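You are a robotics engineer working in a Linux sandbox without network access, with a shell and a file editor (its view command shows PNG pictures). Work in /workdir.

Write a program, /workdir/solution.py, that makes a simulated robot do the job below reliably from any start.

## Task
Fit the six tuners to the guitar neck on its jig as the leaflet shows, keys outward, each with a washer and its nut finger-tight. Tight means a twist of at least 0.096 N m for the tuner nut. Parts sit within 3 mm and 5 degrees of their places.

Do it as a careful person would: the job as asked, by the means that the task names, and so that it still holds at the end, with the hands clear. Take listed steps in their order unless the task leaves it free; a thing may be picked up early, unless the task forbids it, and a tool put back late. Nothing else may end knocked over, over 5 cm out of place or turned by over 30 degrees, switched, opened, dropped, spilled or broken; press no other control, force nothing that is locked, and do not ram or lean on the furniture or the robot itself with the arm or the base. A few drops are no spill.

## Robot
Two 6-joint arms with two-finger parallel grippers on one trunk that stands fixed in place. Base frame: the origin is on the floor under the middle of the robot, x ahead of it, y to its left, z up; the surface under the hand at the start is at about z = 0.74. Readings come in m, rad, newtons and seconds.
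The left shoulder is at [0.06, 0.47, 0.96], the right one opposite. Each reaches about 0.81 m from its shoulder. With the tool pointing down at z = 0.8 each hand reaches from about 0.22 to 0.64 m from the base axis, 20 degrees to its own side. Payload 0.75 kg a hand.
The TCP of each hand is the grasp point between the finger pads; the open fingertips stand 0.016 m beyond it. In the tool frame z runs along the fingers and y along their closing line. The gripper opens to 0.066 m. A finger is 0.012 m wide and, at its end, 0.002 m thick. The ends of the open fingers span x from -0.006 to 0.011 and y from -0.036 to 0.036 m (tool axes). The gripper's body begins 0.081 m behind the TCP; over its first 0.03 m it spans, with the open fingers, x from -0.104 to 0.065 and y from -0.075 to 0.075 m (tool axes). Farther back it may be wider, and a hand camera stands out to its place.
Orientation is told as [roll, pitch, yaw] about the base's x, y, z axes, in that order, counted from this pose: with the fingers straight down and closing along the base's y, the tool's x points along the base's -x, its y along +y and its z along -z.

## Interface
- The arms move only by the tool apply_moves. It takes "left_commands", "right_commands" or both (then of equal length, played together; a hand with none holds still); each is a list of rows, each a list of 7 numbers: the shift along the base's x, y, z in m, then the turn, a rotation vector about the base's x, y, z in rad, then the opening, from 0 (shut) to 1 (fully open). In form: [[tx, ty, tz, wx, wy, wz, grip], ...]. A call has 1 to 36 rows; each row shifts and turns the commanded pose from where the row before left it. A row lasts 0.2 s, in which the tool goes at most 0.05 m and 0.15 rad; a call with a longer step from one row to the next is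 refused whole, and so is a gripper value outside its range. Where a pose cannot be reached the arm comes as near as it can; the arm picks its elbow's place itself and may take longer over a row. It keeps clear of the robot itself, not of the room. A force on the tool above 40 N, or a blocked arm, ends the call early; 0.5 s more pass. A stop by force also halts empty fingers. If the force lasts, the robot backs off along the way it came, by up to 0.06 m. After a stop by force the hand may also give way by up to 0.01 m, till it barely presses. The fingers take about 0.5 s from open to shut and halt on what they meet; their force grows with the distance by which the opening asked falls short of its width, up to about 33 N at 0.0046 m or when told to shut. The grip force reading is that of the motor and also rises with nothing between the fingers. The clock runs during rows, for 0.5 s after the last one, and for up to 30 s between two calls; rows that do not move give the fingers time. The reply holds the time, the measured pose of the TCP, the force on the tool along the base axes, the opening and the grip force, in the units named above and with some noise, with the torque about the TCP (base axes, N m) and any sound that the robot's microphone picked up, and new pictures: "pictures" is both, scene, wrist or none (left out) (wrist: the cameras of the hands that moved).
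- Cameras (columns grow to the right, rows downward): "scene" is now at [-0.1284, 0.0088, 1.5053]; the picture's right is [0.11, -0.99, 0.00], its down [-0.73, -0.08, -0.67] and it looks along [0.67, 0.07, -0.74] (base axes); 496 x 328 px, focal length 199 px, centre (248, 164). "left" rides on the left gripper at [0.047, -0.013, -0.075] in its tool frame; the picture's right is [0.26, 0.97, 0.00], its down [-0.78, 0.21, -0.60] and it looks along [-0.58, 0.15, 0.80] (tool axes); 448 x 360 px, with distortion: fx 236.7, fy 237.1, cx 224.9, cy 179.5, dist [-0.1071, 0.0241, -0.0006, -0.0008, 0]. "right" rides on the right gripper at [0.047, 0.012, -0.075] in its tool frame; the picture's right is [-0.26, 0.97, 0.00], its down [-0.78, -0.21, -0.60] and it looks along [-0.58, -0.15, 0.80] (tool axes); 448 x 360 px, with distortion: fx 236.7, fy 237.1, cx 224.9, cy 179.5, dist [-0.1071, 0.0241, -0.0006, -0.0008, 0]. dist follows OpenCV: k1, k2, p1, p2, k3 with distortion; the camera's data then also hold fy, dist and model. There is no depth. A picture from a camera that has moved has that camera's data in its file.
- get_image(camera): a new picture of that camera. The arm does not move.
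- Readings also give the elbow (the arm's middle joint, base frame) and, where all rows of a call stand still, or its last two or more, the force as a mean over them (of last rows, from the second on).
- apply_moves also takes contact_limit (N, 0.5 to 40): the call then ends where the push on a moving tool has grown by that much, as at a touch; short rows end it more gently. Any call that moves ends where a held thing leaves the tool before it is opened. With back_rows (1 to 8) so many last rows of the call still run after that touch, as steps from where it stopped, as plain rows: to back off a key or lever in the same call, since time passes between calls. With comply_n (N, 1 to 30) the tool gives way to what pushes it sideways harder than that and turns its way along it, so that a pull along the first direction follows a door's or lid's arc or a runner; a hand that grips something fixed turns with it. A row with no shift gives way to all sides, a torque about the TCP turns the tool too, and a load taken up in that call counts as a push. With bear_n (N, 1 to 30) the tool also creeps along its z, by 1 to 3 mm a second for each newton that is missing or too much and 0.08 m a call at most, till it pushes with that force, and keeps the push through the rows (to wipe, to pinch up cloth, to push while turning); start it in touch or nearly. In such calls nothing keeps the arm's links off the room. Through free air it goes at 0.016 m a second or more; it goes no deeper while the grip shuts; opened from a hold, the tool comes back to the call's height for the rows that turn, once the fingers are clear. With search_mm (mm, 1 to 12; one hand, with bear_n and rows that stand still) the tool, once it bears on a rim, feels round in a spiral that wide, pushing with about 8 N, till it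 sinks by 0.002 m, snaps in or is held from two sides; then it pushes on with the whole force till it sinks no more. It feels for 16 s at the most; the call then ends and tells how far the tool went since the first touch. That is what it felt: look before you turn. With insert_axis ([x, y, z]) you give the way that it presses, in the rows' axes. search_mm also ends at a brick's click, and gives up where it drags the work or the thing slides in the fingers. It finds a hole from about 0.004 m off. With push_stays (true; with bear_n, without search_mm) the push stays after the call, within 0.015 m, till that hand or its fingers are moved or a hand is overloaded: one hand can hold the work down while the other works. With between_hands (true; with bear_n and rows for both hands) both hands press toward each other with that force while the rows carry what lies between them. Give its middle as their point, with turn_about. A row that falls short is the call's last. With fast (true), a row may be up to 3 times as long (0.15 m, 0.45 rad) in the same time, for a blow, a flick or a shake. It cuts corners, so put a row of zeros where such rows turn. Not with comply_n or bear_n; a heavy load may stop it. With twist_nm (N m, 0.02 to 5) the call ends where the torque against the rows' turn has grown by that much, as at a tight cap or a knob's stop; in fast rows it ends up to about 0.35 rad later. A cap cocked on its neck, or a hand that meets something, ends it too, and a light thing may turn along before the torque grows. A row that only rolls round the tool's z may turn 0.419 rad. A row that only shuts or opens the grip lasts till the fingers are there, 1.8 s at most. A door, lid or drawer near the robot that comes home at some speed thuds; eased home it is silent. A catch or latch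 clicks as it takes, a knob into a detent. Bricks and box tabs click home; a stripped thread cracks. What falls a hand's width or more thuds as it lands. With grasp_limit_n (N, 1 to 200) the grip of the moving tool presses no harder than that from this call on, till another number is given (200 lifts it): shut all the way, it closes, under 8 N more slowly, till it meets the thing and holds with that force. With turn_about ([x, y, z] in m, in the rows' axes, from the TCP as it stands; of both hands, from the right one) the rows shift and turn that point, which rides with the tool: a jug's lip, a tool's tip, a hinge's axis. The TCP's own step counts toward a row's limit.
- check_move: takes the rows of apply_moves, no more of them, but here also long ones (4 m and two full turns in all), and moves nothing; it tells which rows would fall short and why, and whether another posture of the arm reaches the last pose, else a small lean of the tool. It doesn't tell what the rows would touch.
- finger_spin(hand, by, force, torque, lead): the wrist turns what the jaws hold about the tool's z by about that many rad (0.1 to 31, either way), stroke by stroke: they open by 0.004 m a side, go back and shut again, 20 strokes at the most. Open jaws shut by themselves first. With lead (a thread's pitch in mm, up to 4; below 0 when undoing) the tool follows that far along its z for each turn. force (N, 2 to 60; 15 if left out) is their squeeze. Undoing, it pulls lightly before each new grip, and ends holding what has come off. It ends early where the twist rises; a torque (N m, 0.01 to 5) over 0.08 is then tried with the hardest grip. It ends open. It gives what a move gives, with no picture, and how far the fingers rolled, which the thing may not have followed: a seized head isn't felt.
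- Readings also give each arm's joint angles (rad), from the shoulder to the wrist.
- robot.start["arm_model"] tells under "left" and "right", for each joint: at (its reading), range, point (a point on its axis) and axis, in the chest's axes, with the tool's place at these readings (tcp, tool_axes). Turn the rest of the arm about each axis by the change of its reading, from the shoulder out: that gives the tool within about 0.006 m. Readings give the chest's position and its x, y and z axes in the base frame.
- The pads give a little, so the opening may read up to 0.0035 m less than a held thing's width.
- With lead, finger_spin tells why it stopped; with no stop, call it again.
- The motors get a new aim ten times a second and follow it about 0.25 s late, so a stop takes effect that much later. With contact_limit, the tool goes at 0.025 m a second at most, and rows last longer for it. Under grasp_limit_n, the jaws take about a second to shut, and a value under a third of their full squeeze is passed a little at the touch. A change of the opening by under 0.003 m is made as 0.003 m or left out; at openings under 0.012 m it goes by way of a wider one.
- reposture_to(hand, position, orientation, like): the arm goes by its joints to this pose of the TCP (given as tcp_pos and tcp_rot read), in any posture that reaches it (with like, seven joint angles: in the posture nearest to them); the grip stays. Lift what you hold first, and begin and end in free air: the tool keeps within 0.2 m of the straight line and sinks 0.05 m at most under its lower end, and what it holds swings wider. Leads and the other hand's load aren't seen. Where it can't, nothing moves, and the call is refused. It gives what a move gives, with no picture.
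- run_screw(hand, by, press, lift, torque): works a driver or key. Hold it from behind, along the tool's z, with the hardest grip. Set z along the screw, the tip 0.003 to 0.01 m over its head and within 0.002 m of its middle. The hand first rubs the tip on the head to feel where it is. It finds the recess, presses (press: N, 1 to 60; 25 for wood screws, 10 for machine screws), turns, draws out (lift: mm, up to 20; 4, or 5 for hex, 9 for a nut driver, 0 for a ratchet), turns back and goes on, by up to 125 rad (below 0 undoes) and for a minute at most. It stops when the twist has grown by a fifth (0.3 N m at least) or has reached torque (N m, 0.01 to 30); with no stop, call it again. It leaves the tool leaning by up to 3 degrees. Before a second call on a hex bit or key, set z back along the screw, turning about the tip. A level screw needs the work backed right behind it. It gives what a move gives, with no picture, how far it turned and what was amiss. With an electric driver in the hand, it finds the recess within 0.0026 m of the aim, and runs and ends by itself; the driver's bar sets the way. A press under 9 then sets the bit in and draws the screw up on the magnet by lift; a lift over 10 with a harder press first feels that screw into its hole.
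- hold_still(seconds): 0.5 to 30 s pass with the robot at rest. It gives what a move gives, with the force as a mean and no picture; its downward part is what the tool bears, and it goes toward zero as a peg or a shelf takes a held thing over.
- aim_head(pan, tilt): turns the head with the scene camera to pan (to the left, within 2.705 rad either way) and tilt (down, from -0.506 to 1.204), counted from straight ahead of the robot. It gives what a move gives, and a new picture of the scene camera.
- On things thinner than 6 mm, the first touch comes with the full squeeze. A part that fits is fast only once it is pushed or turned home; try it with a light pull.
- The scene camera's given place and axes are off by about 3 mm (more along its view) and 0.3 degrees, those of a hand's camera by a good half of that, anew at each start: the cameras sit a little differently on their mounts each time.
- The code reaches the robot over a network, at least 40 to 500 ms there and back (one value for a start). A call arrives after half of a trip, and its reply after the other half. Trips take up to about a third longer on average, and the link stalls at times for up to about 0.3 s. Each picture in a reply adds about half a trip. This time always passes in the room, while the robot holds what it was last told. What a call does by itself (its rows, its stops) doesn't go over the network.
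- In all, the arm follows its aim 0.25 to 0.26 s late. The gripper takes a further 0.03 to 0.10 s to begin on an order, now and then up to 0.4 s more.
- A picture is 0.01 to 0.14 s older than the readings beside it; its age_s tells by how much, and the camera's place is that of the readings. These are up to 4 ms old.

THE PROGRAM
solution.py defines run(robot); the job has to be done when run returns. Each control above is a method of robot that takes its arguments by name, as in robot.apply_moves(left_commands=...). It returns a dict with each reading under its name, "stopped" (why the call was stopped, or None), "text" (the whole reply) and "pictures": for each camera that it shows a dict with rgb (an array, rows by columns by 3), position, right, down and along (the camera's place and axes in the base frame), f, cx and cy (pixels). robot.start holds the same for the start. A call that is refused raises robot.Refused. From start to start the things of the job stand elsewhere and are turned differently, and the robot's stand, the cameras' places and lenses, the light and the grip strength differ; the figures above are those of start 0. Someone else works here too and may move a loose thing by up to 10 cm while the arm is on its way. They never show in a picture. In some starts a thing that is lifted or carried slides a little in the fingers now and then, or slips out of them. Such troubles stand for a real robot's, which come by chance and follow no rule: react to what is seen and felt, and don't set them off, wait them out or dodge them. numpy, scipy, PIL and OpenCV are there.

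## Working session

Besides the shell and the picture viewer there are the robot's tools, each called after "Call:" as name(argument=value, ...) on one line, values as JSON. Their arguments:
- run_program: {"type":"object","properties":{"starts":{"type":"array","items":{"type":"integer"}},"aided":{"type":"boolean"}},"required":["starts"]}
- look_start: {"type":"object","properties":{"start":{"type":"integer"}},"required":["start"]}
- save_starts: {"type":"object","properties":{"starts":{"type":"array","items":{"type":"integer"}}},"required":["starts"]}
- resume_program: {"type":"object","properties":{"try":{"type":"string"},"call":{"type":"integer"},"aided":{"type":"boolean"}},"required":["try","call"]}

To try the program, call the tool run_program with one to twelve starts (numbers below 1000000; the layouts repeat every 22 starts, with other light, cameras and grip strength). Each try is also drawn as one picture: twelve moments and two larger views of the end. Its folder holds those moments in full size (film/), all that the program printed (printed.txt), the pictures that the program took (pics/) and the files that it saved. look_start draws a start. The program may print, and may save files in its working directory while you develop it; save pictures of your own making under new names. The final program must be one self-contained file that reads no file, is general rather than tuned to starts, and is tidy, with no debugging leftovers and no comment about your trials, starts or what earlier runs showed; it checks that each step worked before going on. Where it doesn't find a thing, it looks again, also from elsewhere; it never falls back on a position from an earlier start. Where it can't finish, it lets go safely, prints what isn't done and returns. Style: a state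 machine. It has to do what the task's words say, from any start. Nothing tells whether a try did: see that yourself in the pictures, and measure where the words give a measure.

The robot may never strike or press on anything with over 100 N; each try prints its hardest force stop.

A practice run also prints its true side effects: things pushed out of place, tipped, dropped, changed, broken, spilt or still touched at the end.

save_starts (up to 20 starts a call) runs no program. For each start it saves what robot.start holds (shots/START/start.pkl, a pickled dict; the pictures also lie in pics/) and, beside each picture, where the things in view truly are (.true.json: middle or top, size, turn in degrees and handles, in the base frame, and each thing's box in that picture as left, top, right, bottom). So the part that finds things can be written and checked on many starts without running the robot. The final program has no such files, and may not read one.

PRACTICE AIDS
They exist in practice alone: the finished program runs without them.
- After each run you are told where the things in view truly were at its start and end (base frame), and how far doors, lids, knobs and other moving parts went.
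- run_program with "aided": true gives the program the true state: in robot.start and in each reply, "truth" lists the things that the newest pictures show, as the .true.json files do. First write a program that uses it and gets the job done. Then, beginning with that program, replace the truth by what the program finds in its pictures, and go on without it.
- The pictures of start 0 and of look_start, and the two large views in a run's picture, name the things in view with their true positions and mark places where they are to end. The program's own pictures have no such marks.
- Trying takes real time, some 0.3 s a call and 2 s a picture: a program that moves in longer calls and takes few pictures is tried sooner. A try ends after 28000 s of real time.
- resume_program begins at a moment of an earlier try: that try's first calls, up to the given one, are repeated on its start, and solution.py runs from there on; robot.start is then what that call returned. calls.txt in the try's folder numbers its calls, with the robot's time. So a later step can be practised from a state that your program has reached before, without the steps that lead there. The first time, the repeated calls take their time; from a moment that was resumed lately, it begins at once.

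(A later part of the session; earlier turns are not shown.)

```bash
cd /workdir && cat dev/src/72_neck.py dev/src/74_rings.py
```

```text
    # ------------------------------------------------------------ the neck onto the posts

    def find_neck(self):
        """See where the neck lies. The tuners are looked over first, unless it has to be lifted off the jig for that."""
        room = self.room
        self.sight_loose_neck()
        if apart(room.neck, room.plate) < 0.004 and angle_between(room.neck, room.plate) < 4 * DEG:
            room.tuners_checked, self.goal = True, raised(room.plate, NECK_SEAT)
            return self.check_neck
        return self.check_tuners if lies_on_table(room.neck) and not room.tuners_checked else self.pick_neck

    def track_neck(self, guess, reach=0.02):
        """The neck's pose as the right hand's camera sees it."""
        view = self.right.look()
        fit = best_fit(view, head_outline, [raised(guess, k * 0.004) for k in range(-6, 3)], spread(2, 3, 1.5, 1))
        if fit.share < 0.6:
            fit = max(fit, locate_neck(view, guess, reach, 9), key=lambda fit: fit.count)
        trace("  neck", round(fit.share, 2), (fit.pose[:3, 3] - self.room.plate[:3, 3] - UP * NECK_SEAT) * 1e3, rotvec(fit.pose[:3, :3] @ self.room.plate[:3, :3].T) / DEG, "vs guess", (fit.pose[:3, 3] - guess[:3, 3]) * 1e3, "op %.1f" % (self.left.opening * 1e3), self.left.reply["left_ft_force"])
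        if fit.share < 0.45:
            raise Trouble("the headstock is out of sight")
        return fit.pose

    def pick_neck(self):
        """The left hand takes the neck where it balances, while the right hand's camera watches the headstock."""
        room = self.room
        self.hand = hand = self.left
        self.goal = raised(room.plate, NECK_SEAT)
        hand.grip = NECK_OPENING / FULL_OPENING
        grips = [G for G in NECK_GRIPS
                 if hand.margin(np.array([raised(T, h) @ G for T in (room.neck, self.goal) for h in (0, 0.05)])).min() > 0.02]
        if not grips:
            raise Trouble("the neck is out of reach")
        hand.travel(raised(room.neck @ grips[0], 0.08))
        self.grip = next((G for G in grips if hand.allows(moved(room.neck @ G, [-0.003, 0, 0]))), grips[-1])
        trace("neck grip", [k for k, G in enumerate(NECK_GRIPS) if G is self.grip], (room.neck @ self.grip)[:3, 3] * 1e3)
        hand.travel(raised(room.neck @ self.grip, 0.035))
        neck = self.track_neck(room.neck)
        if apart(neck, room.neck) > 0.004 or angle_between(neck, room.neck) > 4 * DEG:
            return self.find_neck
        hand.settle(raised(room.neck @ self.grip, 0.028), across=1.5 * MM, height=3 * MM, angle=1.5 * DEG)
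        hand.go(room.neck @ self.grip, 0.008)
        hand.settle(room.neck @ self.grip, across=1.2 * MM, height=1.2 * MM, angle=1.5 * DEG, tries=6)
        hand.set_opening(0, grasp_limit_n=FULL_GRIP)
        if not 0.04 < hand.opening < 0.054:
            self.let_go(hand, NECK_OPENING, 0.06)
            return self.find_neck
        self.hold("neck", self.track_neck(room.neck), 0.03)
        return self.carry_neck

    def follow_neck(self):
        """See anew how the neck lies in the hand; gives its pose."""
        hand = self.left
        self.check_grip()
        neck = self.track_neck(hand.pose @ self.held)
        self.held = inverse(hand.pose) @ neck
        return neck

    def carry_neck(self):
        room, hand = self.room, self.left
        hand.go(raised(hand.pose, 0.012 if lies_on_table(room.neck) else 0.03), 0.004)
        room.neck = self.follow_neck()
        if not room.tuners_checked:
            return self.set_neck_down
        lifted = raised(self.goal, 0.05)
        view = self.look_at(lifted[:3, 3] - UP * 0.02, 0.2, [self.right], alone=False)
        plate = Fit(view, plate_outline, room.plate, spread(1, 1, 0.2, 0.2), (4, 3, 2, 1.5))
        trace("plate", plate.share, (plate.pose[:3, 3] - room.plate[:3, 3]) * 1e3, rotvec(plate.pose[:3, :3]) / DEG)
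        self.goal = raised(plate.pose, NECK_SEAT)
        hand.go(level(room.neck, lifted[2, 3]) @ inverse(self.held), 0.01)
        hand.go(raised(self.goal, 0.05) @ inverse(self.held), 0.015)
        return self.align_neck

    def align_neck(self):
        """Bring the holes over the posts, and down to just over the bushes."""
        hand, neck = self.left, self.follow_neck()
        for _ in range(12):
            twist = np.abs(rotvec(neck[:3, :3] @ self.goal[:3, :3].T))
            if (twist < np.array([0.6, 1.2, 0.3]) * DEG).all():
                break
            hand.go(raised(self.goal, 0.041) @ inverse(self.held))
            neck = self.follow_neck()
        for height, across in ((0.037, 0.8), (0.031, 1.0), (0.026, 0.35)):
            hand.settle(raised(self.goal, height) @ inverse(self.held), self.held[:3, 3], across * MM, 1.2 * MM, np.pi, 16)
            self.follow_neck()
        return self.lower_neck

    def lower_neck(self):
        """Feel the holes onto the bushes and let the neck down."""
        hand, held = self.left, self.held
        for k in range(14):
            miss = self.goal[:3, 3] - (hand.pose @ self.held)[:3, 3]
            lag = hand.error(self.goal @ inverse(held), held[:3, 3])[2] - miss[2]
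            trace("lag %.1f" % (lag * 1e3))
            if -miss[2] < 0.019 or lag > 0.007:
                break
            stuck = lag > 0.0015
            dither = 0.7 * MM * stuck * np.array([np.cos(2.4 * k), np.sin(2.4 * k)])
            hand.nudge(np.r_[0.8 * miss[:2] + dither, -(0.6 if stuck else 1.5) * MM], held[:3, 3])
            self.follow_neck()
        if (hand.pose @ self.held)[2, 3] - self.goal[2, 3] > 0.019:
            hand.go(raised(hand.pose, 0.022), 0.005)
            return self.align_neck if self.visits["align_neck"] % 3 else self.set_neck_down
        hand.go(raised(hand.pose, (self.goal @ inverse(held))[2, 3] - 0.002 - hand.pose[2, 3]), 0.002)
        self.let_go(hand, NECK_OPENING + 0.002, 0.06)
        return self.check_neck

    def set_neck_down(self):
        """Put a neck that won't go on back on the table, so that the tuners can be looked over."""
        room, hand = self.room, self.left
        neck = hand.pose @ self.held
        hand.go(level(neck, self.goal[2, 3] + 0.05) @ inverse(self.held), 0.005)
        hand.go(level(room.neck_place, self.goal[2, 3] + 0.05) @ inverse(self.held), 0.015)
        hand.go(raised(room.neck_place, 0.014) @ inverse(self.held), 0.008)
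        hand.touch_down(room.neck_place @ self.grip, PAD, 0.002)
        room.neck, room.tuners_checked = room.neck_place, False
        self.let_go(hand, NECK_OPENING + 0.002, 0.06)
        return self.next_step

    def check_neck(self):
        room = self.room
        room.neck = self.track_neck(raised(self.goal, 0.016))
        trace(truths(self.robot, "guitar neck"), [(t['tilt'], t['foot_top_z']) for t in truths(self.robot, 'tuner')])
        if apart(room.neck, self.goal) > 0.004 or room.neck[2, 3] > self.goal[2, 3] + 0.003:
            return self.pick_neck
        room.neck, room.neck_on = raised(room.plate, NECK_SEAT), True
        return self.next_step

    # ------------------------------------------------------------ washers and nuts from the board to the posts

    def picking_costs(self, ring):
        """By hand, lean and azimuth. An arm wavers most along its length, so the jaws should close across that."""
        grips = ring.grips.reshape(-1, 4, 4)
        costs = self.efforts(ring.pose, grips, ring.kind.opening, 0.001)
        costs += [0.8 * np.abs((ring.pose @ grips)[:, :3, 1] @ unit(ring.pose[:3, 3] - hand.shoulder)) for hand in self.hands]
        return costs.reshape(2, len(RING_LEANS), -1) + (np.where(RING_LEANS < 0, 4.8, 2.4) * RING_LEANS ** 2)[:, None]

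    def placing_costs(self, index):
        """By hand, lean and yaw."""
        grips = np.array([tips_at(np.zeros(3), yaw, lean) for lean in RING_LEANS for yaw in POST_YAWS])
        place_at = flat(place(self.room.seat(index), UP * LOWEST_TIPS))
        return self.efforts(place_at, grips, self.kind.opening - 0.004).reshape(2, len(RING_LEANS), -1)

    def choose_ring(self):
        """Share the washers, or later the nuts, out among the posts, and take the easiest pair.

        Hand and lean have to suit both places; the ring may turn about its axis on the way.
        """
        room = self.room
        self.kind = WASHER if len(room.washers) < 6 else NUT
        seats = [k for k in range(6) if k not in (room.washers if self.kind is WASHER else room.nuts)]
        rings = [ring for ring in room.rings if ring.kind is self.kind]
        if len(rings) < len(seats):
            return self.search_ring
        if any(ring.peg is not None for ring in rings):
            self.sight_board()
        picks, drops = [self.picking_costs(ring) for ring in rings], [self.placing_costs(k) for k in seats]
        totals = np.array([[pick.min(2) + drop.min(2) for drop in drops] for pick in picks])
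        costs = np.minimum(totals.min((2, 3)), RELAY_COST)
        i, j = min(zip(*linear_sum_assignment(costs)), key=lambda pair: costs[pair] + 3 * rings[pair[0]].misses)
        self.ring, self.seat, self.spot = rings[i], seats[j], None
        if costs[i, j] == RELAY_COST:
            return self.plan_relay(picks[i], drops[j])
        return self.adopt_ring(picks[i], drops[j])

    def adopt_ring(self, pick, drop):
        totals = pick.min(2) + drop.min(2)
        if not np.isfinite(totals.min()):
            raise Trouble(f"no hand can bring a {self.kind.name} to its post")
        hand, lean = np.unravel_index(totals.argmin(), totals.shape)
        self.hand, self.lean, self.yaw = self.hands[hand], RING_LEANS[lean], POST_YAWS[drop[hand, lean].argmin()]
        self.grip = self.ring.grips[lean, pick[hand, lean].argmin() % self.ring.grips.shape[1]]
        trace("plan", self.kind.name, self.seat, self.hand.name, self.ring.pose[:2, 3] * 1e3, "lean", round(self.lean / DEG), "yaws", round(heading(self.ring.pose @ self.grip) / DEG), round(self.yaw / DEG), "cost %.2f" % totals.min(), "peg" if self.ring.peg is not None else "flat", "" if self.spot is None else self.spot[:2, 3] * 1e3)
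        return self.pick_ring

    def plan_relay(self, pick, drop):
        """Find a place on the table where a ring can be gripped anew, or by the other hand."""
        grips = np.array([tips_at(np.zeros(3), yaw, lean) for lean in RING_LEANS for yaw in POST_YAWS])

        def costs_at(spot, opening=None):
            costs = self.efforts(raised(spot, HOVER), grips, opening).reshape(drop.shape) + 4 * RING_LEANS[:, None] ** 2
            return (pick.min(2) + costs.min(2)).min() + (drop.min(2) + costs.min(2)).min(), spot, costs

        rough = sorted((costs_at(flat([*p, TABLE])) for p in self.free_places(self.ring.pose, 0.04)), key=lambda plan: plan[0])
        _, self.spot, costs = min((costs_at(plan[1], self.kind.opening) for plan in rough[:8]), key=lambda plan: plan[0])
        return self.adopt_ring(pick, costs)

    def pick_ring(self):
        kind, ring, hand = self.kind, self.ring, self.take(self.hand)
        hand.grip = kind.opening / FULL_OPENING
        hand.travel(raised(ring.pose @ self.grip, 0.018))
        pose = ring.locate(hand.look())
        if pose is None:
            return self.put_ring_off
        goal = pose @ self.grip
        hand.settle(raised(goal, 0.014), PAD, across=1.5 * MM, height=4 * MM, angle=1.5 * DEG, tries=4)
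        n = self.robot.n
        if ring.peg is None:
            hand.set_opening(kind.width + 0.007)
            hand.kneel(goal, HOVER)
        else:
            hand.straddle(goal, kind.width)
        hand.set_opening(kind.shut, grasp_limit_n=kind.squeeze)
        trace("  shut", self.robot.n - n, hand.error(goal, PAD) @ rot_z(heading(hand.pose)) * 1e3, "op %.1f" % (hand.opening * 1e3), truth_near(self.robot, kind, pose))
        if not kind.pinch + 0.0004 < hand.opening < kind.width + 0.0005:
            self.let_go(hand, kind.opening, 0.02)
            return self.put_ring_off
        self.room.rings.remove(ring)
        self.hold("ring", pose, kind.pinch)
        self.held[1, 3] = 0
        hand.settle(raised(hand.pose, 0.009), PAD, across=1.2 * MM, height=3 * MM, angle=np.pi, tries=5)
        trace("  lifted", (hand.pose @ self.held - pose)[:3, 3] * 1e3, "op %.1f" % (hand.opening * 1e3), truth_near(self.robot, kind, pose), [t['centre'][2] for t in truths(self.robot, 'peg board')])
        return self.place_ring if self.spot is None else self.set_ring_down

    def put_ring_off(self):
        """Leave a ring on a peg for later; after three misses, or off its peg, it has to be found anew."""
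        self.ring.misses += 1
        if self.ring.peg is not None and self.ring.misses < 3:
            return self.choose_ring
        self.room.rings.remove(self.ring)
        self.last_held = self.ring.pose[:2, 3]
        return self.search_ring

    def ring_at(self, point):
        """The tool pose that puts the middle of the held ring's underside at the point."""
        return tool_at(point + UP * self.kind.thickness, attitude(self.yaw, self.lean), self.held[:3, 3])

    def withdraw_ring(self):
        """Find a place on the table for a ring that has to be gripped afresh."""
        hand, drop = self.hand, self.placing_costs(self.seat)
        hand.go(raised(hand.pose, 0.02), 0.005)
        pick = np.full(drop.shape, np.inf)
        pick[self.hands.index(hand), RING_LEANS == self.lean] = 0
        self.plan_relay(pick, drop)
        return self.set_ring_down

    def set_ring_down(self):
        hand, goal = self.hand, self.ring_at(self.spot[:3, 3])
        self.carry(raised(goal, 0.018), CLEAR_LEVEL)
        hand.touch_down(goal, PAD, 0.002)
        hand.ease()
        self.check_grip()
        self.room.rings.append(Ring(self.kind, pose=level(hand.pose @ self.held, TABLE + self.kind.thickness)))
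        self.let_go(hand, self.kind.opening)
        return self.choose_ring

    def see_posts(self, view, seat):
        """The foot of a post where this picture has it."""
        fit = Fit(view, posts_outline, self.room.plate, spread(1, 0.4, 0.1, 0.3), (4, 3, 2, 1.5, 1.5))
        trace("  posts", fit.count, round(fit.share, 2), (place(fit.pose, SEATS[seat]) - place(self.room.plate, SEATS[seat])) * 1e3)
        return place(fit.pose, SEATS[seat] - UP * POCKET_DEPTH)

    def see_held_ring(self):
        """See how the ring lies in the fingers, and where the post is."""
        kind, hand = self.kind, self.hand
        view, guess = hand.look(), hand.pose @ self.held
        fit = kind.locate_held(view, guess)
        trace("in hand", fit.count, round(fit.share, 2), place(inverse(hand.pose), fit.pose[:3, 3]) * 1e3 - self.held[:3, 3] * 1e3, rotvec(fit.pose[:3, :3] @ guess[:3, :3].T) / DEG, truth_near(self.robot, kind, guess))
        if fit.share > 0.5:
            self.held = inverse(hand.pose) @ fit.pose
        view.hide(place(hand.pose @ self.held, kind.body), 1)
        self.foot = self.see_posts(view, self.seat)

    def place_ring(self):
        """Line the ring up over its post, by pictures that show both, and let it down onto the bush."""
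        kind, hand = self.kind, self.hand
        self.foot = self.room.seat(self.seat)[:3, 3]
        self.carry(self.ring_at(self.foot + UP * (POST_TOP + 0.012)), CLEAR_LEVEL)
        hand.settle(self.ring_at(self.foot + UP * (POST_TOP + 0.008)), self.held[:3, 3], 3 * MM, 2.5 * MM, 1.5 * DEG)
        self.see_held_ring()
        hand.settle(self.ring_at(self.foot + UP * (POST_TOP + 0.003)), self.held[:3, 3], 0.6 * MM, 1.2 * MM, np.pi, 25)
        self.see_held_ring()
        hand.settle(self.ring_at(self.foot + UP * (POST_TOP + 0.003)), self.held[:3, 3], 0.8 * MM, 1.5 * MM, np.pi)
        self.lower(self.ring_at(self.foot + UP * POST_TOP), -1.5 * MM, 5, 1.8 * MM)
        goal = self.ring_at(self.foot + UP * (BUSH_TOP + 0.003))
        hand.settle(goal, self.held[:3, 3], (0.35 if kind is NUT else 0.6) * MM, 1.2 * MM, np.pi, 25)
        trace("  settled", hand.error(goal, self.held[:3, 3]) * 1e3)
        self.check_grip()
        if kind is WASHER:
            self.let_go(hand, kind.opening - 0.004, 0.006)
            return self.press_washer
        height = self.lower(self.ring_at(self.foot + UP * (LOOSE_NUT_TOP - NUT_THICKNESS)), 0.5 * MM, 5, 1.2 * MM)
        trace("  down to %.1f" % (height * 1e3), "op %.1f" % (hand.opening * 1e3))
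        self.let_go(hand, kind.opening - 0.004, 0.02)
        self.room.nuts.append(self.seat)
        self.phase, self.nut_top = self.yaw, LOOSE_NUT_TOP
        return self.plan_strokes

    def press_washer(self):
        """A washer may jam askew on the bush, so the fingertips press it down on either side of that."""
        hand, goal = self.hand, tips_on(self.foot + UP * WASHER_TOP, self.yaw, self.lean)
        trace("before", truth_near(self.robot, WASHER, flat(self.foot)))
        for opening, across in ((WASHER.opening - 0.004, 1.2), (0.0125, 0.6)):
            hand.set_opening(opening)
            hand.settle(raised(goal, 0.010), PAD, across * MM, 1.5 * MM, np.pi)
        self.pressed = hand.touch_down(goal, PAD, 0.001) < 0.002
        hand.lead(UP * 0.02, PAD, UP)
        hand.set_opening(0.045)
        return self.check_washer

    def check_washer(self):
        view = self.hand.look()
        self.foot = self.see_posts(view, self.seat)
        trace("after", self.pressed, truth_near(self.robot, WASHER, flat(self.foot)))
        if not has_washer(view, self.foot):
            return self.search_ring
        if not self.pressed:
            return self.press_washer
        self.room.washers.append(self.seat)
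        return self.next_step

    def search_ring(self):
        """Look for a ring that fell: first on its post, then where it was last held, then all over the table."""
        room, kind = self.room, self.kind
        view = self.look_at(place(room.seat(self.seat), UP * WASHER_TOP), 0.15)
        self.foot = self.see_posts(view, self.seat)
        if kind is WASHER and self.seat not in room.washers and has_washer(view, self.foot):
            self.adopt_ring(*[self.placing_costs(self.seat)] * 2)
            self.take(self.hand).travel(tips_on(self.foot + UP * (POST_TOP + 0.01), self.yaw, self.lean))
            return self.press_washer
        if kind is NUT and self.seat not in room.nuts and find_nut(view, self.foot, 0).share > 0.55:
            room.nuts.append(self.seat)
            self.phase, self.nut_top = 0, LOOSE_NUT_TOP
            return self.plan_strokes
        for spot in self.search_spots(self.last_held, room.plate[:2, 3], room.board[:2, 3]):
            if self.note_ring(self.look_at(spot, 0.19)):
                return self.choose_ring
        self.trouble = f"a {kind.name} is lost"
        return self.look_again

    def note_ring(self, view):
        """Add a ring that lies flat somewhere in the picture to the list; tells whether there was one."""
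        room, kind = self.room, self.kind
        for z in (TABLE, BOARD_TOP, room.neck[2, 3]):
            for T in spot_rings(view, kind, flat(view.at_height([view.centre], z + kind.thickness)[0]), 0.15):
                if abs(room.ground(T) - z) > 0.003:
                    continue
                if kind is NUT:
                    guesses = [S @ flat((0, 0, 0), yaw * DEG) for S in around(T, 1.6 * MM) for yaw in (0, 20, 40)]
                    fit = best_fit(view, nut_outline, guesses, spread(2, 0.5, 1, 8))
                    trace("loose nut", round(fit.share, 2), T[:3, 3] * 1e3)
                    if fit.share < 0.7:
                        continue
                    T = level(fit.pose, T[2, 3])
                trace("found", kind.name, T[:3, 3] * 1e3)
                room.rings.append(Ring(kind, pose=T))
                return True
        return False
```

```bash
cd /workdir && cat dev/src/76_nuts.py dev/src/80_recover.py dev/src/90_run.py dev/src/60_room.py dev/src/50_board.py
```

```text
    # ------------------------------------------------------------ turning a nut down

    def stroke_plans(self, seat, opening):
        """(cost, hand, lean, lowest yaw, span) for each way of swinging the open jaws round the nut."""
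        shape, obstacles = Shape(opening), self.room.obstacles(apart_from=seat)
        yaws = np.arange(0, 360, 5) * DEG
        plans = []
        for lean in np.array([0, -8, -15, -22, -28, -34, -39, -43, -47]) * DEG:
            poses = np.array([tips_at(place(seat, UP * LOWEST_TIPS), yaw, lean) for yaw in yaws])
            free = np.array([shape.clearance(T, obstacles) > 0.002 for T in poses])
            for hand in self.hands:
                margins = np.where(free, np.minimum(hand.margin(poses), hand.margin(raised(poses, 0.025))), -1)
                for flats in range(1, 6):
                    worst = np.min([np.roll(margins, -k) for k in range(12 * flats + 3)], axis=0)
                    if worst.max() > 0.01:
                        cost = 1 / flats + lean ** 2 + 0.05 / (0.03 + worst.max())
                        plans.append((cost, hand, lean, yaws[worst.argmax()], flats * FLAT + 10 * DEG))
        return plans

    def plan_strokes(self):
        """Choose the hand and lean that give long strokes well within the arm's range."""
        seat = self.room.seat(self.seat)
        for self.stroke_opening in STROKE_OPENINGS:
            plans = self.stroke_plans(seat, self.stroke_opening)
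            if plans:
                break
        else:
            raise Trouble("no hand can turn a nut")
        cost, self.hand, self.lean, self.yaw, self.span = min(plans, key=lambda plan: plan[0])
        trace("strokes", self.hand.name, "lean", self.lean / DEG, "from", self.yaw / DEG, "span", self.span / DEG, "cost %.2f" % cost, self.stroke_opening)
        self.foot, self.resisted = seat[:3, 3], 0
        hand = self.take(self.hand)
        hand.grip = 0.045 / FULL_OPENING
        hand.travel(self.stroke_pose(self.stroke_start(), 0.016))
        return self.check_nut

    def stroke_start(self):
        """The first yaw of the range at which the pads meet two flats."""
        return self.yaw + self.span - (self.yaw + self.span - self.phase) % FLAT

    def stroke_pose(self, yaw, lift=0.0):
        return tips_at(self.foot + UP * (max(self.nut_top - 0.0062, LOWEST_TIPS) + lift), yaw, self.lean)

    def arc(self, start, end, lifts, step=7.6 * DEG):
        count = int(abs(end - start) / step) + 1
        return [self.stroke_pose(start + (end - start) * k, np.interp(k, np.linspace(0, 1, len(lifts)), lifts))
                for k in np.arange(1, count + 1) / count]

    def check_nut(self):
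        """See how far down its thread the nut is, and where its flats are."""
        room, hand = self.room, self.hand
        view = hand.look()
        self.foot = self.see_posts(view, self.seat)
        fit = find_nut(view, self.foot, self.phase + FLAT / 2)
        trace("nut", fit.count, round(fit.share, 2), (fit.pose[:3, 3] - self.foot) * 1e3, round(wrap(yaw_of(fit.pose) - self.phase - FLAT / 2, FLAT) / DEG), "expected %.1f" % (self.nut_top * 1e3), [(t['centre'], t['tilt']) for t in truths(self.robot, 'tuner nut') if norm(t['centre'][:2] - self.foot[:2]) < 0.02])
        if fit.share < 0.45:
            room.nuts.remove(self.seat)
            self.last_held = self.foot[:2]
            return self.search_ring
        top, phase = fit.pose[2, 3] - self.foot[2], yaw_of(fit.pose) - FLAT / 2
        self.nut_top = min(top, LOOSE_NUT_TOP) if top > self.nut_top + 3.2 * MM else max(self.nut_top, TIGHT_NUT_TOP)
        is_down = self.nut_top < TIGHT_NUT_TOP + 0.7 * MM
        if self.resisted > (1 if is_down else 4) and abs(wrap(phase - self.seen_phase, FLAT)) < 12 * DEG:
            room.tight.append(self.seat)
            return self.next_step
        self.phase = self.seen_phase = phase
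        hand.grip = self.stroke_opening / FULL_OPENING
        hand.follow(self.arc(self.hand_yaw(), self.stroke_start(), [0.016, 0.006]))
        return self.grip_nut

    def hand_yaw(self):
        middle = self.yaw + self.span / 2
        return middle + wrap(heading(self.hand.pose) - middle)

    def grip_nut(self):
        """Shut gently on two flats, so that a fingertip that is too low does the washer no harm."""
        hand, goal = self.hand, self.stroke_pose(self.stroke_start())
        n = self.robot.n
        ok = hand.settle(goal, PAD, across=1.3 * MM, height=0.7 * MM if self.nut_top < 0.0375 else 1.5 * MM, angle=4 * DEG)
        self.anchor = hand.pose
        hand.set_opening(0, grasp_limit_n=8)
        trace("top %.2f" % (self.nut_top * 1e3), "yaw %.0f" % (self.hand_yaw() / DEG), ok, self.robot.n - n, hand.error(goal, PAD) * 1e3, "op %.1f" % (hand.opening * 1e3))
        if abs(hand.opening - NUT_WIDTH) < 0.001:
            return self.turn_nut
        return self.leave_nut

    def turn_nut(self):
        """One clockwise stroke, bit by bit where the thread nears its end.

        Once the nut has resisted, a short, slow and harder stroke follows, which it must resist as well.
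        """
        hand, start, trial = self.hand, self.stroke_start(), self.resisted > 0
        end = max(self.yaw, start - 28 * DEG) if trial else self.yaw
        press = -np.interp(self.nut_top, [0.036, 0.039], [0, 0.002])
        path = [self.anchor] + self.arc(start, end, [press, press, press, 0], (2.5 if trial else 7.6) * DEG)
        free_turns = (self.nut_top - TIGHT_NUT_TOP) / THREAD_PITCH - 0.6
        count = 6 if trial else max(int(free_turns * 360 / 7.6), 4)
        resisted = False
        while len(path) > 1 and not resisted:
            try:
                stopped = hand.follow(path[1:count + 1], since=path[0], twist_nm=TIGHT_TWIST if trial else SNUG_TWIST,
                                      grasp_limit_n=STROKE_GRIP)["stopped"]
            except Lost:
                stopped = True
            path, count = path[min(count, len(path) - 1):], 6 if trial else 4
            resisted = stopped or hand.opening > PRISED_OPENING or apart(hand.pose, path[0]) > 0.006
        self.phase = self.hand_yaw()
        self.nut_top -= (start - self.phase) / (2 * np.pi) * THREAD_PITCH
        trace("     turned %.0f" % ((start - self.phase) / DEG), hand.error(path[0], PAD) * 1e3, "op %.1f" % (hand.opening * 1e3), hand.reply[hand.name + "_moment"][2], [(t['centre'][2], t['yaw']) for t in truths(self.robot, 'tuner nut') if norm(t['centre'][:2] - self.foot[:2]) < 0.02], "RESISTED" if resisted else "", "trial" if trial else "")
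        self.resisted = self.resisted + 1 if resisted else 0
        if resisted or self.nut_top < TIGHT_NUT_TOP - 1.5 * THREAD_PITCH:
            return self.leave_nut
        hand.set_opening(self.stroke_opening)
        hand.follow(self.arc(self.phase, self.stroke_start(), [0.003, 0.003, 0.001]), since=path[0])
        return self.grip_nut

    def leave_nut(self):
        hand = self.hand
        hand.set_opening(self.stroke_opening)
        hand.go(self.stroke_pose(self.hand_yaw(), 0.016), 0.008)
        hand.set_opening(0.045)
        return self.check_nut

    # ------------------------------------------------------------ when a step fails

    def set_cargo_down(self):
        return {"tuner": self.withdraw_tuner, "neck": self.set_neck_down, "ring": self.withdraw_ring}[self.cargo]

    def still_held(self):
        return self.cargo and not isinstance(self.trouble, Lost) and self.hand.opening > self.least_opening

    def free_hands(self):
        for hand in self.hands:
            if hand.pose[2, 3] < CLEAR_LEVEL + 0.02 or self.cargo:
                self.let_go(hand, max(hand.opening + 0.012, 0.03), 0.04)

    def recover(self):
        """Set down what is still held; or else get the hands clear and look for what fell."""
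        cargo = self.cargo
        if self.still_held() and not self.failed_state.endswith("_down"):
            return self.set_cargo_down
        if cargo == "neck":
            self.room.neck, self.room.tuners_checked = level(self.hand.pose @ self.held, TABLE + HEAD_THICKNESS), False
        self.free_hands()
        return self.search_tuners if cargo == "tuner" else self.next_step

    def give_up(self):
        room = self.room
        print(f"Not finished: {self.trouble}. Still to be done: {6 - len(room.seated)} tuners into their pockets, "
              f"{'' if room.neck_on else 'the neck onto them, '}{6 - len(room.washers)} washers, {6 - len(room.tight)} nuts.")
        state = self.set_cargo_down
        while self.still_held() and state != self.recover:
            state = self.step(state)
        self.free_hands()
        return self.finish


def run(robot):
    job = Job(robot)
    state = job.find_things
    while state:
        state = job.step(state)
# ---------------------------------------------------------------- what stands where

STAND_POINTS = np.vstack([lattice([STAND_FRONT + 0.008], steps(-0.7, 0.7, 0.008), steps(0.77, STAND_TOP + 0.008, 0.012)),
                          lattice([0.08, 0.11, 0.14], steps(-0.7, 0.7, 0.02), [STAND_TOP + 0.008])])
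LEAFLET_POINTS = np.array([[LEAFLET_SLOPE * z - 0.008, y, z] for y in steps(-LEAFLET_SIZE[0] - 0.008, LEAFLET_SIZE[0] + 0.008, 0.012)
                           for z in steps(0, LEAFLET_SIZE[1] + 0.008, 0.012)])


class Room:
    """The last seen poses of the things on the table."""

    def __init__(self):
        self.plate = self.leaflet = self.neck = self.neck_place = self.board = None
        self.loose_tuners = []
        self.used_spots = []
        self.tuners_checked = self.neck_on = False
        self.seated, self.washers, self.nuts, self.tight = [], [], [], []
        self.rings = [Ring(kind, peg) for kind in (WASHER, NUT) for peg in kind.pegs]

    def set_board(self, pose):
        self.board = pose
        for ring in self.rings:
            if ring.peg is not None:
                ring.pose = pose @ flat(ring.peg)

    def seat(self, index):
        """The pose of a tuner in its pocket, key outward."""
        return self.plate @ flat(SEATS[index] - UP * POCKET_DEPTH, 0 if SEATS[index, 0] > 0 else np.pi)

    def tuners(self):
        return self.loose_tuners + [self.seat(k) for k in self.seated]

    def ground(self, pose, radius=0.0065):
        """The height of what is known to lie under the pose."""
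        points = self.obstacles()
        return points[norm(points[:, :2] - pose[:2, 3], 1) < radius, 2].max(initial=TABLE)

    def obstacles(self, apart_from=None):
        """Points on everything that the gripper must not touch, leaving out the part at the given pose and what lies under it."""
        things = [(np.eye(4), STAND_POINTS), (self.plate, JIG_POINTS), (self.leaflet, LEAFLET_POINTS),
                  (self.neck, NECK_POINTS), (self.board, BOARD_POINTS)]
        parts = [(T, TUNER_POINTS) for T in self.tuners()]
        parts += [(self.seat(k), cylinder(WASHER_RADIUS, WASHER_TOP, TIGHT_NUT_TOP)) for k in self.tight]
        parts += [(ring.pose, ring.kind.body) for ring in self.rings if ring.pose is not None]
        things += [(T, points) for T, points in parts if apart_from is None or apart(T, apart_from) > 0.008]
        points = np.vstack([place(T, points) for T, points in things if T is not None])
        if self.neck_on and apart_from is not None and apart(apart_from, self.plate) < 0.06:
            points = points[points[:, 2] > self.neck[2, 3] + MM]
        elif apart_from is not None:
            points = points[norm(points[:, :2] - apart_from[:2, 3], 1) > 0.009]
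        return points


def apart(A, B):
    return norm(A[:2, 3] - B[:2, 3])


# ---------------------------------------------------------------- the peg board, washers and nuts
# A washer's or nut's frame stands in the middle of its top face; a nut has flats towards +x and -x.

BOARD, BOARD_TOP, PEG_TOP = rectangle(-0.0725, 0.0725, -0.055, 0.055), TABLE + 0.012, 0.008
WASHER_RADIUS, WASHER_THICKNESS, PIN_RADIUS, PIN_HEIGHT = 0.009, 0.0016, 0.004, 0.0014
NUT_WIDTH, NUT_THICKNESS, BORE_RADIUS, THREAD_PITCH = 0.014, 0.0063, 0.005, 0.001
HEXAGON = circle((0, 0, 0), NUT_WIDTH / np.sqrt(3), 6)[0][:, :2] @ rot_z(np.pi / 2)[:2, :2].T
WASHER_PEGS = lattice([-0.051, -0.017], [-0.034, 0, 0.034], [PEG_TOP + WASHER_THICKNESS])
NUT_PEGS = lattice([0.017, 0.051], [-0.034, 0, 0.034], [PEG_TOP + NUT_THICKNESS])
BOARD_POINTS = np.vstack([lattice(steps(-0.0725, 0.0725, 0.005), steps(-0.055, 0.055, 0.005), [0]),
                          *[circle([*peg[:2], PEG_TOP + 0.002], 0.0065, 8)[0] for peg in (*WASHER_PEGS, *NUT_PEGS)]])
BOARD_PATTERN = Pattern(3 * MM, (grown(BOARD, 0.015), -1), (BOARD, 1),
                        *[(disc(peg, 0.011), 0) for peg in (*WASHER_PEGS, *NUT_PEGS)])


def board_outline(view, T):
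    points, tangents, normals = polygon(BOARD, 0, 0.005, 0.06)
    wall = facing(view, T, points, normals)
    return [Edges(view.blue, points[k], tangents[k], -normals[k], 20, weight) for k, weight in ((~wall, 1.0), (wall, 0.2))]


def spot_board(scene, guess):
    return BOARD_PATTERN.search(scene, scene.blue, guess, 0.3, range(-90, 90, 6))


def locate_board(view, guess, reach=0.11):
    rough, _ = BOARD_PATTERN.search(view, view.blue, guess, reach, np.arange(-36, 37, 3))
    return Fit(view, board_outline, rough, spread(4, 1.5, 0.3, 3), (8, 6, 4, 2.5, 1.5))


def brass_end_ahead(view, board):
    """The full board's pose, turned so that +x points to the nuts."""
    rings = np.vstack([circle(peg, 0.0061, 12)[0] for peg in NUT_PEGS])
    return max([board, board @ flat((0, 0, 0), np.pi)],
               key=lambda T: np.nansum(sample(view.green - view.blue, view.project(place(T, rings)))))


def washer_outline(view, T):
    parts = []
    for radius, outward in ((WASHER_RADIUS, 1), (HOLE_RADIUS, -1)):
        points, tangents, normals = circle((0, 0, 0), radius, int(radius * 4400))
        wall = facing(view, T, points, outward * normals)
        parts.append((points - UP * WASHER_THICKNESS * wall[:, None], tangents, outward * normals))
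    return [Edges(view.rgb.max(2), *joined(parts), 12)]


def pin_outline(view, T):
    """The end of the peg that stands in a washer."""
    points, tangents, normals = circle(UP * PIN_HEIGHT, PIN_RADIUS, 28)
    far = normals @ unit(place(inverse(T), view.eye)) < 0.25
    return [Edges(view.red, points[far], tangents[far], -normals[far], 12)]


def nut_outline(view, T):
    top, bottom = polygon(HEXAGON, 0, 0.0012), polygon(HEXAGON, -NUT_THICKNESS, 0.0012)
    wall = facing(view, T, top[0], top[2])
    return [Edges(view.rgb, *joined([top, [column[wall] for column in bottom], circle((0, 0, 0), BORE_RADIUS, 24)]), 14)]


def find_nut(view, foot, yaw):
    """A fit of the nut on this post, anywhere on its thread."""
    view.hide(cylinder(POST_RADIUS, LOOSE_NUT_TOP, POST_TOP) + foot, 1)
    guesses = [flat(foot + UP * top, yaw) for top in steps(TIGHT_NUT_TOP, LOOSE_NUT_TOP, 1.3 * MM)]
    guesses += around(guesses[-1], 1.6 * MM)
    return best_fit(view, nut_outline, [T @ flat((0, 0, 0), turn * DEG) for T in guesses for turn in (0, -20, 20)], spread(0.4, 1, 1.5, 8))


def has_washer(view, foot):
    """Whether a grey ring covers the yellow wood round this post."""
    inner, outer = (view.project(circle(foot + UP * WASHER_TOP, radius, 36)[0]) for radius in (0.0074, 0.012))
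    inner, outer = (np.nanmedian(sample(view.red - view.blue, uv[view.open_at(uv)])) for uv in (inner, outer))
    trace("washer %.0f %.0f" % (inner, outer))
    return inner < 0.5 * outer


def spot_rings(view, kind, T, reach):
    """Places within reach of T, on its level, where a dark ring or a brass spot stands out all round; the clearest first."""
    step, edge = 0.5 * MM, kind.width / 2
    image = -np.log(view.grey + 5) if kind is WASHER else np.log(view.red + 10) - 0.5 * np.log(view.blue + 10)
    plan = view.plan(image, T, (reach + 26 * step,) * 2, step)
    x, y = np.mgrid[-26:27, -26:27] * step
    radii, sectors = np.hypot(x, y), np.floor(np.arctan2(y, x) * 4 / np.pi) % 8
    ring, outside = (radii > HOLE_RADIUS) & (radii < edge), (radii > edge + 0.0007) & (radii < edge + 0.0035)

    def mean(values, zone):
        return cv2.matchTemplate(np.nan_to_num(values).astype(np.float32), (zone / zone.sum()).astype(np.float32), cv2.TM_CCORR)

    contrasts = np.sort([mean(plan, ring & (sectors == k)) - mean(plan, outside & (sectors == k)) for k in range(8)], 0)
    scores = contrasts[1:5].mean(0) * (mean(np.isnan(plan), radii < edge + 0.003) < 0.01)
    if kind is WASHER:
        through = mean(plan, radii < 0.0045) - mean(plan, outside)
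        unevenness = np.sqrt(np.abs(mean(plan ** 2, outside) - mean(plan, outside) ** 2))
        scores -= np.maximum(through, -0.5 * through) + 0.8 * unevenness
    peaks = np.argwhere((scores == cv2.dilate(scores, np.ones((25, 25)))) & (scores > (0.03 if kind is WASHER else 0.2)))
    return [T @ flat([*(peak - (len(scores) - 1) / 2) * step, 0]) for peak in sorted(peaks, key=lambda peak: -scores[tuple(peak)])]


class Kind:
    """Washers or nuts, with the grips that take one off its peg and off a level surface, by lean and azimuth."""

    def __init__(self, name, pegs, outline, width, thickness, reach_down, azimuths, pinch, shut, squeeze):
        self.name, self.pegs, self.outline, self.width, self.thickness = name, pegs, outline, width, thickness
        self.pinch, self.shut, self.squeeze, self.opening = pinch, shut, squeeze, width + 0.011
        self.body = cylinder(WASHER_RADIUS, -thickness, 0)
        self.peg_grips, self.flat_grips = (
            np.array([[tips(-UP * depth, azimuth * DEG, lean) for azimuth in azimuths] for lean in RING_LEANS])
            for tips, depth in ((tips_at, reach_down), (tips_on, thickness - HOVER)))

    def locate(self, view, guess, reach):
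        return best_fit(view, self.outline, around(guess, reach), spread(2, 0.5, 1.5, 5))

    def locate_held(self, view, guess):
        """A ring may shift and tip between the fingers. A picture hardly tells its distance, so that is kept."""
        ray = unit(guess[:3, 3] - view.eye)
        along_pads = unit(np.cross(view.tool[:3, 1], ray))
        axes = np.c_[along_pads, np.cross(ray, along_pads), ray]
        freedom = np.r_[np.array([1.5, 1, 0.5]) * MM, [4 * DEG] * 3]
        for turns, shifts in ((lattice([0], [0], [0]), (0, -1.5, 1.5)),
                              (lattice((0, -10, 10), (0, -8, 8, -16, 16), [0]), (0, -1.5, 1.5, -3, 3))):
            guesses = [moved(turned(guess, rot(axes @ turn * DEG), guess[:3, 3]), along_pads * shift * MM)
                       for turn in turns for shift in shifts]
            fit = best_fit(view, self.outline, guesses, freedom, axes)
            if fit.share > 0.75:
                break
        return fit


class Ring:
    """A washer or nut that is still to be fitted; it is on a peg, or else lies flat somewhere."""

    def __init__(self, kind, peg=None, pose=None):
        self.kind, self.peg, self.pose, self.misses = kind, peg, pose, 0

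    @property
    def grips(self):
        return self.kind.flat_grips if self.peg is None else self.kind.peg_grips

    def locate(self, view):
        """The pose at which to grip the ring, or None if the picture doesn't show it at its place."""
        if self.kind is WASHER and self.peg is None:
            return next(iter(spot_rings(view, WASHER, self.pose, 0.008)), None)
        fit = self.kind.locate(view, self.pose, 4.6 * MM)
        trace("near", fit.count, round(fit.share, 2), (fit.pose[:3, 3] - self.pose[:3, 3]) * 1e3, rotvec(fit.pose[:3, :3] @ self.pose[:3, :3].T) / DEG)
        if self.kind is NUT:
            return level(fit.pose, self.pose[2, 3]) if fit.share > 0.5 else None
        pin = best_fit(view, pin_outline, around(level(fit.pose, self.pose[2, 3]), 1.6 * MM), spread(1, 0.1, 0.1, 0.1))
        return flat(pin.pose[:3, 3], yaw_of(self.pose)) if fit.share > 0.33 and pin.share > 0.4 else None


RING_LEANS, HOVER = np.array([0, 12, 22, 30, -12, -22, -30, -36, -41, -45, -48, -51]) * DEG, 0.004
HEAD_FACE = NECK_SEAT + POCKET_DEPTH
WASHER_TOP = HEAD_FACE + WASHER_THICKNESS
LOOSE_NUT_TOP, TIGHT_NUT_TOP = 0.0402, WASHER_TOP + NUT_THICKNESS
WASHER = Kind("washer", WASHER_PEGS, washer_outline, 2 * WASHER_RADIUS, WASHER_THICKNESS, 0.007, range(0, 360, 15), 0.0153, 0.0145, 3)
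NUT = Kind("nut", NUT_PEGS, nut_outline, NUT_WIDTH, NUT_THICKNESS, 0.009, range(30, 360, 60), 0.0126, 0, 10)
```

```bash
cd /workdir && grep -n "^==\|!!" runs/059_start79/out.txt | awk -F: '{print $1": "$2}' | grep -n -v "grip_nut\|turn_nut" | sed -n '150,260p' | cut -c1-80 | tr '\n' ';' | cut -c1-3500
```

```text
468:1073: == pick_ring [1943];469:1077: == place_ring [1966];470:1084: == plan_strokes [2005];471:1085: !! TROUBLE Trouble no hand can turn a nut 2005;472:1086: == recover [2005];473:1087: == next_step [2007];474:1088: == plan_strokes [2007];475:1089: !! TROUBLE Trouble no hand can turn a nut 2007;476:1090: == recover [2007];477:1091: == next_step [2007];478:1092: == plan_strokes [2007];479:1093: !! TROUBLE Trouble no hand can turn a nut 2007;480:1094: == recover [2007];481:1095: == next_step [2007];482:1096: == plan_strokes [2007];483:1097: !! TROUBLE Trouble no hand can turn a nut 2007;484:1098: == recover [2007];485:1099: == next_step [2007];486:1100: == plan_strokes [2007];487:1101: !! TROUBLE Trouble no hand can turn a nut 2007;488:1102: == recover [2007];489:1103: == next_step [2007];490:1104: == plan_strokes [2007];491:1105: !! TROUBLE Trouble no hand can turn a nut 2007;492:1106: == recover [2007];493:1107: == next_step [2007];494:1108: == plan_strokes [2007];495:1109: !! TROUBLE Trouble no hand can turn a nut 2007;496:1110: == recover [2007];497:1111: == next_step [2007];498:1112: == plan_strokes [2007];499:1113: !! TROUBLE Trouble no hand can turn a nut 2007;500:1114: == recover [2007];501:1115: == next_step [2007];502:1116: == plan_strokes [2007];503:1117: !! TROUBLE Trouble no hand can turn a nut 2007;504:1118: == recover [2007];505:1119: == next_step [2007];506:1120: == plan_strokes [2007];507:1121: !! TROUBLE Trouble no hand can turn a nut 2007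;508:1122: == recover [2007];509:1123: == next_step [2007];510:1124: == plan_strokes [2007];511:1125: !! TROUBLE Trouble no hand can turn a nut 2007;512:1126: == recover [2007];513:1127: == next_step [2007];514:1128: == plan_strokes [2007];515:1129: !! TROUBLE Trouble no hand can turn a nut 2007;516:1130: == recover [2007];517:1131: == next_step [2007];518:1132: == plan_strokes [2007];519:1133: !! TROUBLE Trouble no hand can turn a nut 2007;520:1134: == recover [2007];521:1135: == give_up [2007];522:1137: == finish [2007];
```

```bash
cd /workdir && grep -n "^==\|!!" runs/059_start81/out.txt | grep -v "grip_nut\|turn_nut" | tail -60 | cut -c1-80 | tr '\n' ';' | cut -c1-3500; echo; grep -n "plan\|relocate\|^\[" runs/059_start85/out.txt | cut -c1-200 | head -30
```

```text
353:== pick_ring [1006];357:== place_ring [1019];363:== press_washer [1037];366:== check_washer [1053];370:== next_step [1054];371:== choose_ring [1054];374:== pick_ring [1056];378:== place_ring [1071];384:== press_washer [1093];387:== check_washer [1111];391:== next_step [1112];392:== choose_ring [1112];395:== pick_ring [1114];399:== place_ring [1141];406:== plan_strokes [1169];408:== check_nut [1171];487:== leave_nut [1281];488:== check_nut [1284];495:== leave_nut [1290];496:== check_nut [1293];499:== next_step [1294];500:== choose_ring [1294];503:== pick_ring [1297];507:== place_ring [1312];514:== plan_strokes [1340];516:== check_nut [1342];551:== leave_nut [1408];552:== check_nut [1411];559:== leave_nut [1416];560:== check_nut [1419];563:== next_step [1420];564:== choose_ring [1420];567:== pick_ring [1423];571:== place_ring [1443];578:== plan_strokes [1493];580:== check_nut [1495];733:== leave_nut [1740];734:== check_nut [1743];742:== leave_nut [1750];743:== check_nut [1753];746:== next_step [1754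];747:== choose_ring [1754];750:== pick_ring [1757];754:== place_ring [1779];761:== plan_strokes [1819];763:== check_nut [1821];806:== leave_nut [1892];807:== check_nut [1895];810:== search_ring [1896];818:== look_again [1949];819:== next_step [1949];820:== choose_ring [1949];821:== search_ring [1949];824:== look_again [2003];825:== next_step [2003];826:== choose_ring [2003];827:== search_ring [2003];838:== look_again [2059];839:== give_up [2059];841:== finish [2059];

8:relocate 1.0 [ 1.18 -7.02 -0.03] -1.7449467227343949
9:relocate 0.97 [ 2.89 -3.25 -0.47] 0.5336241774833953
12:[(311.0, -219.0, 151), (687.0, -73.0, -178), (343.0, -303.0, 179), (255.0, -47.0, -123), (342.0, -111.0, 106), (401.0, -174.0, 92)]
14:plan left [254.55 -46.69] lean 12 az 170 cost 1.13 seat 0 spot None
28:plan right [ 401.   -174.09] lean -24 az 230 cost 1.25 seat 1 spot None
42:plan right [ 311.2  -218.63] lean 22 az 260 cost 1.23 seat 2 spot None
54:plan right [ 313.3  -218.47] lean 22 az 210 cost 1.39 seat 2 spot None
66:plan right [ 314.65 -218.22] lean 22 az 260 cost 1.73 seat 2 spot None
80:plan right [ 342.78 -111.95] lean 12 az 260 cost 0.85 seat 4 spot None
94:plan right [ 343.16 -302.3 ] lean 12 az 100 cost 1.25 seat 3 spot None
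109:plan right [414.07  19.6 ] lean -12 az 230 cost 0.76 seat 3 spot [ 360.   -120.83]
113:plan right [ 359.85 -118.87] lean -12 az 230 cost 0.8 seat 3 spot None
```

```bash
cd /workdir && sed -n '94,135p' runs/059_start85/out.txt | cut -c1-200; echo ------; sed -n '754,772p;795,838p' runs/059_start81/out.txt | cut -c1-200
```

```text
plan right [ 343.16 -302.3 ] lean 12 az 100 cost 1.25 seat 3 spot None
== pick_tuner [273]
near 77 0.7 [-0.1  -0.02  0.15]
== seat_tuner [289]
in hand 36 0.59 [-0.2  -0.11 -0.04] [0.01 0.05 0.22]
== slide_tuner [291]
== right_tuner [298]
sunk 3.1
== check_tuner [303]
truth [(12, [0.752, 0.799])]
sits 52 0.44 [-0.14 -0.05  0.05] -0.55 [-2.71 10.51 -0.  ] 0.68
sits 68 0.5 [-0.28  0.94  0.08] -0.29 [-5.49  3.27 -0.  ] 0.82
== take_tuner_out [307]
post [-5.48  4.02 -0.  ] 0.7504389882087708
== fetch_tuner [309]
plan right [414.07  19.6 ] lean -12 az 230 cost 0.76 seat 3 spot [ 360.   -120.83]
== set_tuner_down [324]
    down 5 [-1.08  1.01  1.22] 2
== choose_tuner [334]
plan right [ 359.85 -118.87] lean -12 az 230 cost 0.8 seat 3 spot None
== pick_tuner [334]
near 78 0.62 [ 0.02 -0.44  0.06]
== seat_tuner [345]
in hand 66 0.68 [-0.01  0.25  0.02] [0.19 0.13 0.01]
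== slide_tuner [347]
== right_tuner [358]
sunk 3.8
== check_tuner [363]
truth [(0, [0.752, 0.795])]
sits 91 0.72 [-0.03 -0.42  0.09] 1.47 [ 0.25 -0.25  0.  ] 1.47
sits 84 0.61 [ 0.58  0.1  -0.06] 0.97 [ 0.25 -0.25 -0.  ] 0.97
== next_step [367]
== choose_tuner [367]
!! TROUBLE Trouble no tuner can be reached 367
== recover [367]
== next_step [369]
== choose_tuner [369]
!! TROUBLE Trouble no tuner can be reached 369
== recover [369]
== next_step [369]
== choose_tuner [369]
!! TROUBLE Trouble no tuner can be reached 369
------
== place_ring [1779]
in hand 32 0.73 [-1.01 -0.25 -0.68] [ 0.39 -0.56  0.45] [([0.469, 0.102, 0.806], 1)]
  posts 72 0.65 [-0.45  0.03 -0.09]
in hand 34 0.76 [ 0.07  0.03 -0.14] [ 0.19 -0.05 -0.19] [([0.468, 0.102, 0.802], 1)]
  posts 66 0.74 [-0.74  0.16  0.03]
  settled [-0.13  0.11  0.29]
  down to -0.3 op 13.6
== plan_strokes [1819]
strokes left lean 0.0 from 170.0 span 249.99999999999997 cost 0.38 0.03
== check_nut [1821]
  posts 51 0.42 [-1.23  0.16 -0.51]
nut 66 0.92 [-0.3   0.12 39.99] 1 expected 40.2 [([0.468, 0.104, 0.789], 0)]
== grip_nut [1823]
top 40.20 yaw 361 True 3 [-0.73  0.22 -2.14] op 13.6
== turn_nut [1826]
     turned 191 [-1.57 -1.34 -1.41] op 13.4 0.12 [(0.788, 141.0)]  
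== grip_nut [1829]
top 39.67 yaw 410 True 2 [ 0.84  1.05 -0.66] op 13.6
== turn_nut [1831]
top 35.67 yaw 410 True 3 [-1.46  0.38 -0.82] op 13.6
== turn_nut [1874]
     turned 239 [-1.8  -0.91 -0.37] op 13.4 0.12 [(0.784, -99.0)]  
== grip_nut [1877]
top 35.01 yaw 412 True 3 [-1.27 -0.75 -0.68] op 13.6
== turn_nut [1880]
     turned 240 [-1.28 -1.13 -0.05] op 13.4 0.1 [(0.783, 21.0)]  
== grip_nut [1886]
top 34.34 yaw 411 True 2 [0.21 0.68 0.02] op 13.6
== turn_nut [1888]
     turned 120 [-0.59 -0.44  0.16] op 15.2 0.19 [(0.783, -69.0)] RESISTED 
== leave_nut [1892]
== check_nut [1895]
  posts 128 0.64 [ 0.3   0.45 -0.02]
nut 29 0.45 [-0.1  -0.16 34.19] 26 expected 34.0 [([0.468, 0.104, 0.783], 0)]
== search_ring [1896]
  posts 81 0.68 [-0.45 -0.2   0.15]
loose nut 0.31 [604.73 -96.96 758.3 ]
loose nut 0.32 [ 164.48 -254.4   746.3 ]
loose nut 0.17 [ 602.06 -223.42  758.3 ]
loose nut 0.42 [ 511.59 -219.09  758.3 ]
loose nut 0.31 [557.77  45.43 758.3 ]
loose nut 0.31 [422.15 138.63 758.3 ]
== look_again [1949]
== next_step [1949]
== choose_ring [1949]
== search_ring [1949]
  posts 87 0.72 [-0.5  -0.25  0.07]
loose nut 0.33 [558.01  82.35 758.3 ]
== look_again [2003]
== next_step [2003]
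== choose_ring [2003]
== search_ring [2003]
  posts 72 0.55 [-0.12 -0.23  0.04]
loose nut 0.35 [525.6  143.32 784.3 ]
loose nut 0.29 [540.55  64.95 784.3 ]
loose nut 0.24 [540.05 125.95 784.3 ]
loose nut 0.26 [559.97 -17.14 758.3 ]
loose nut 0.42 [559.74  43.91 758.3 ]
loose nut 0.21 [473.9  133.35 784.3 ]
loose nut 0.32 [246.65  -1.07 746.3 ]
loose nut 0.31 [557.     1.46 758.3 ]
loose nut 0.26 [557.5  -19.54 758.3 ]
== look_again [2059]
```

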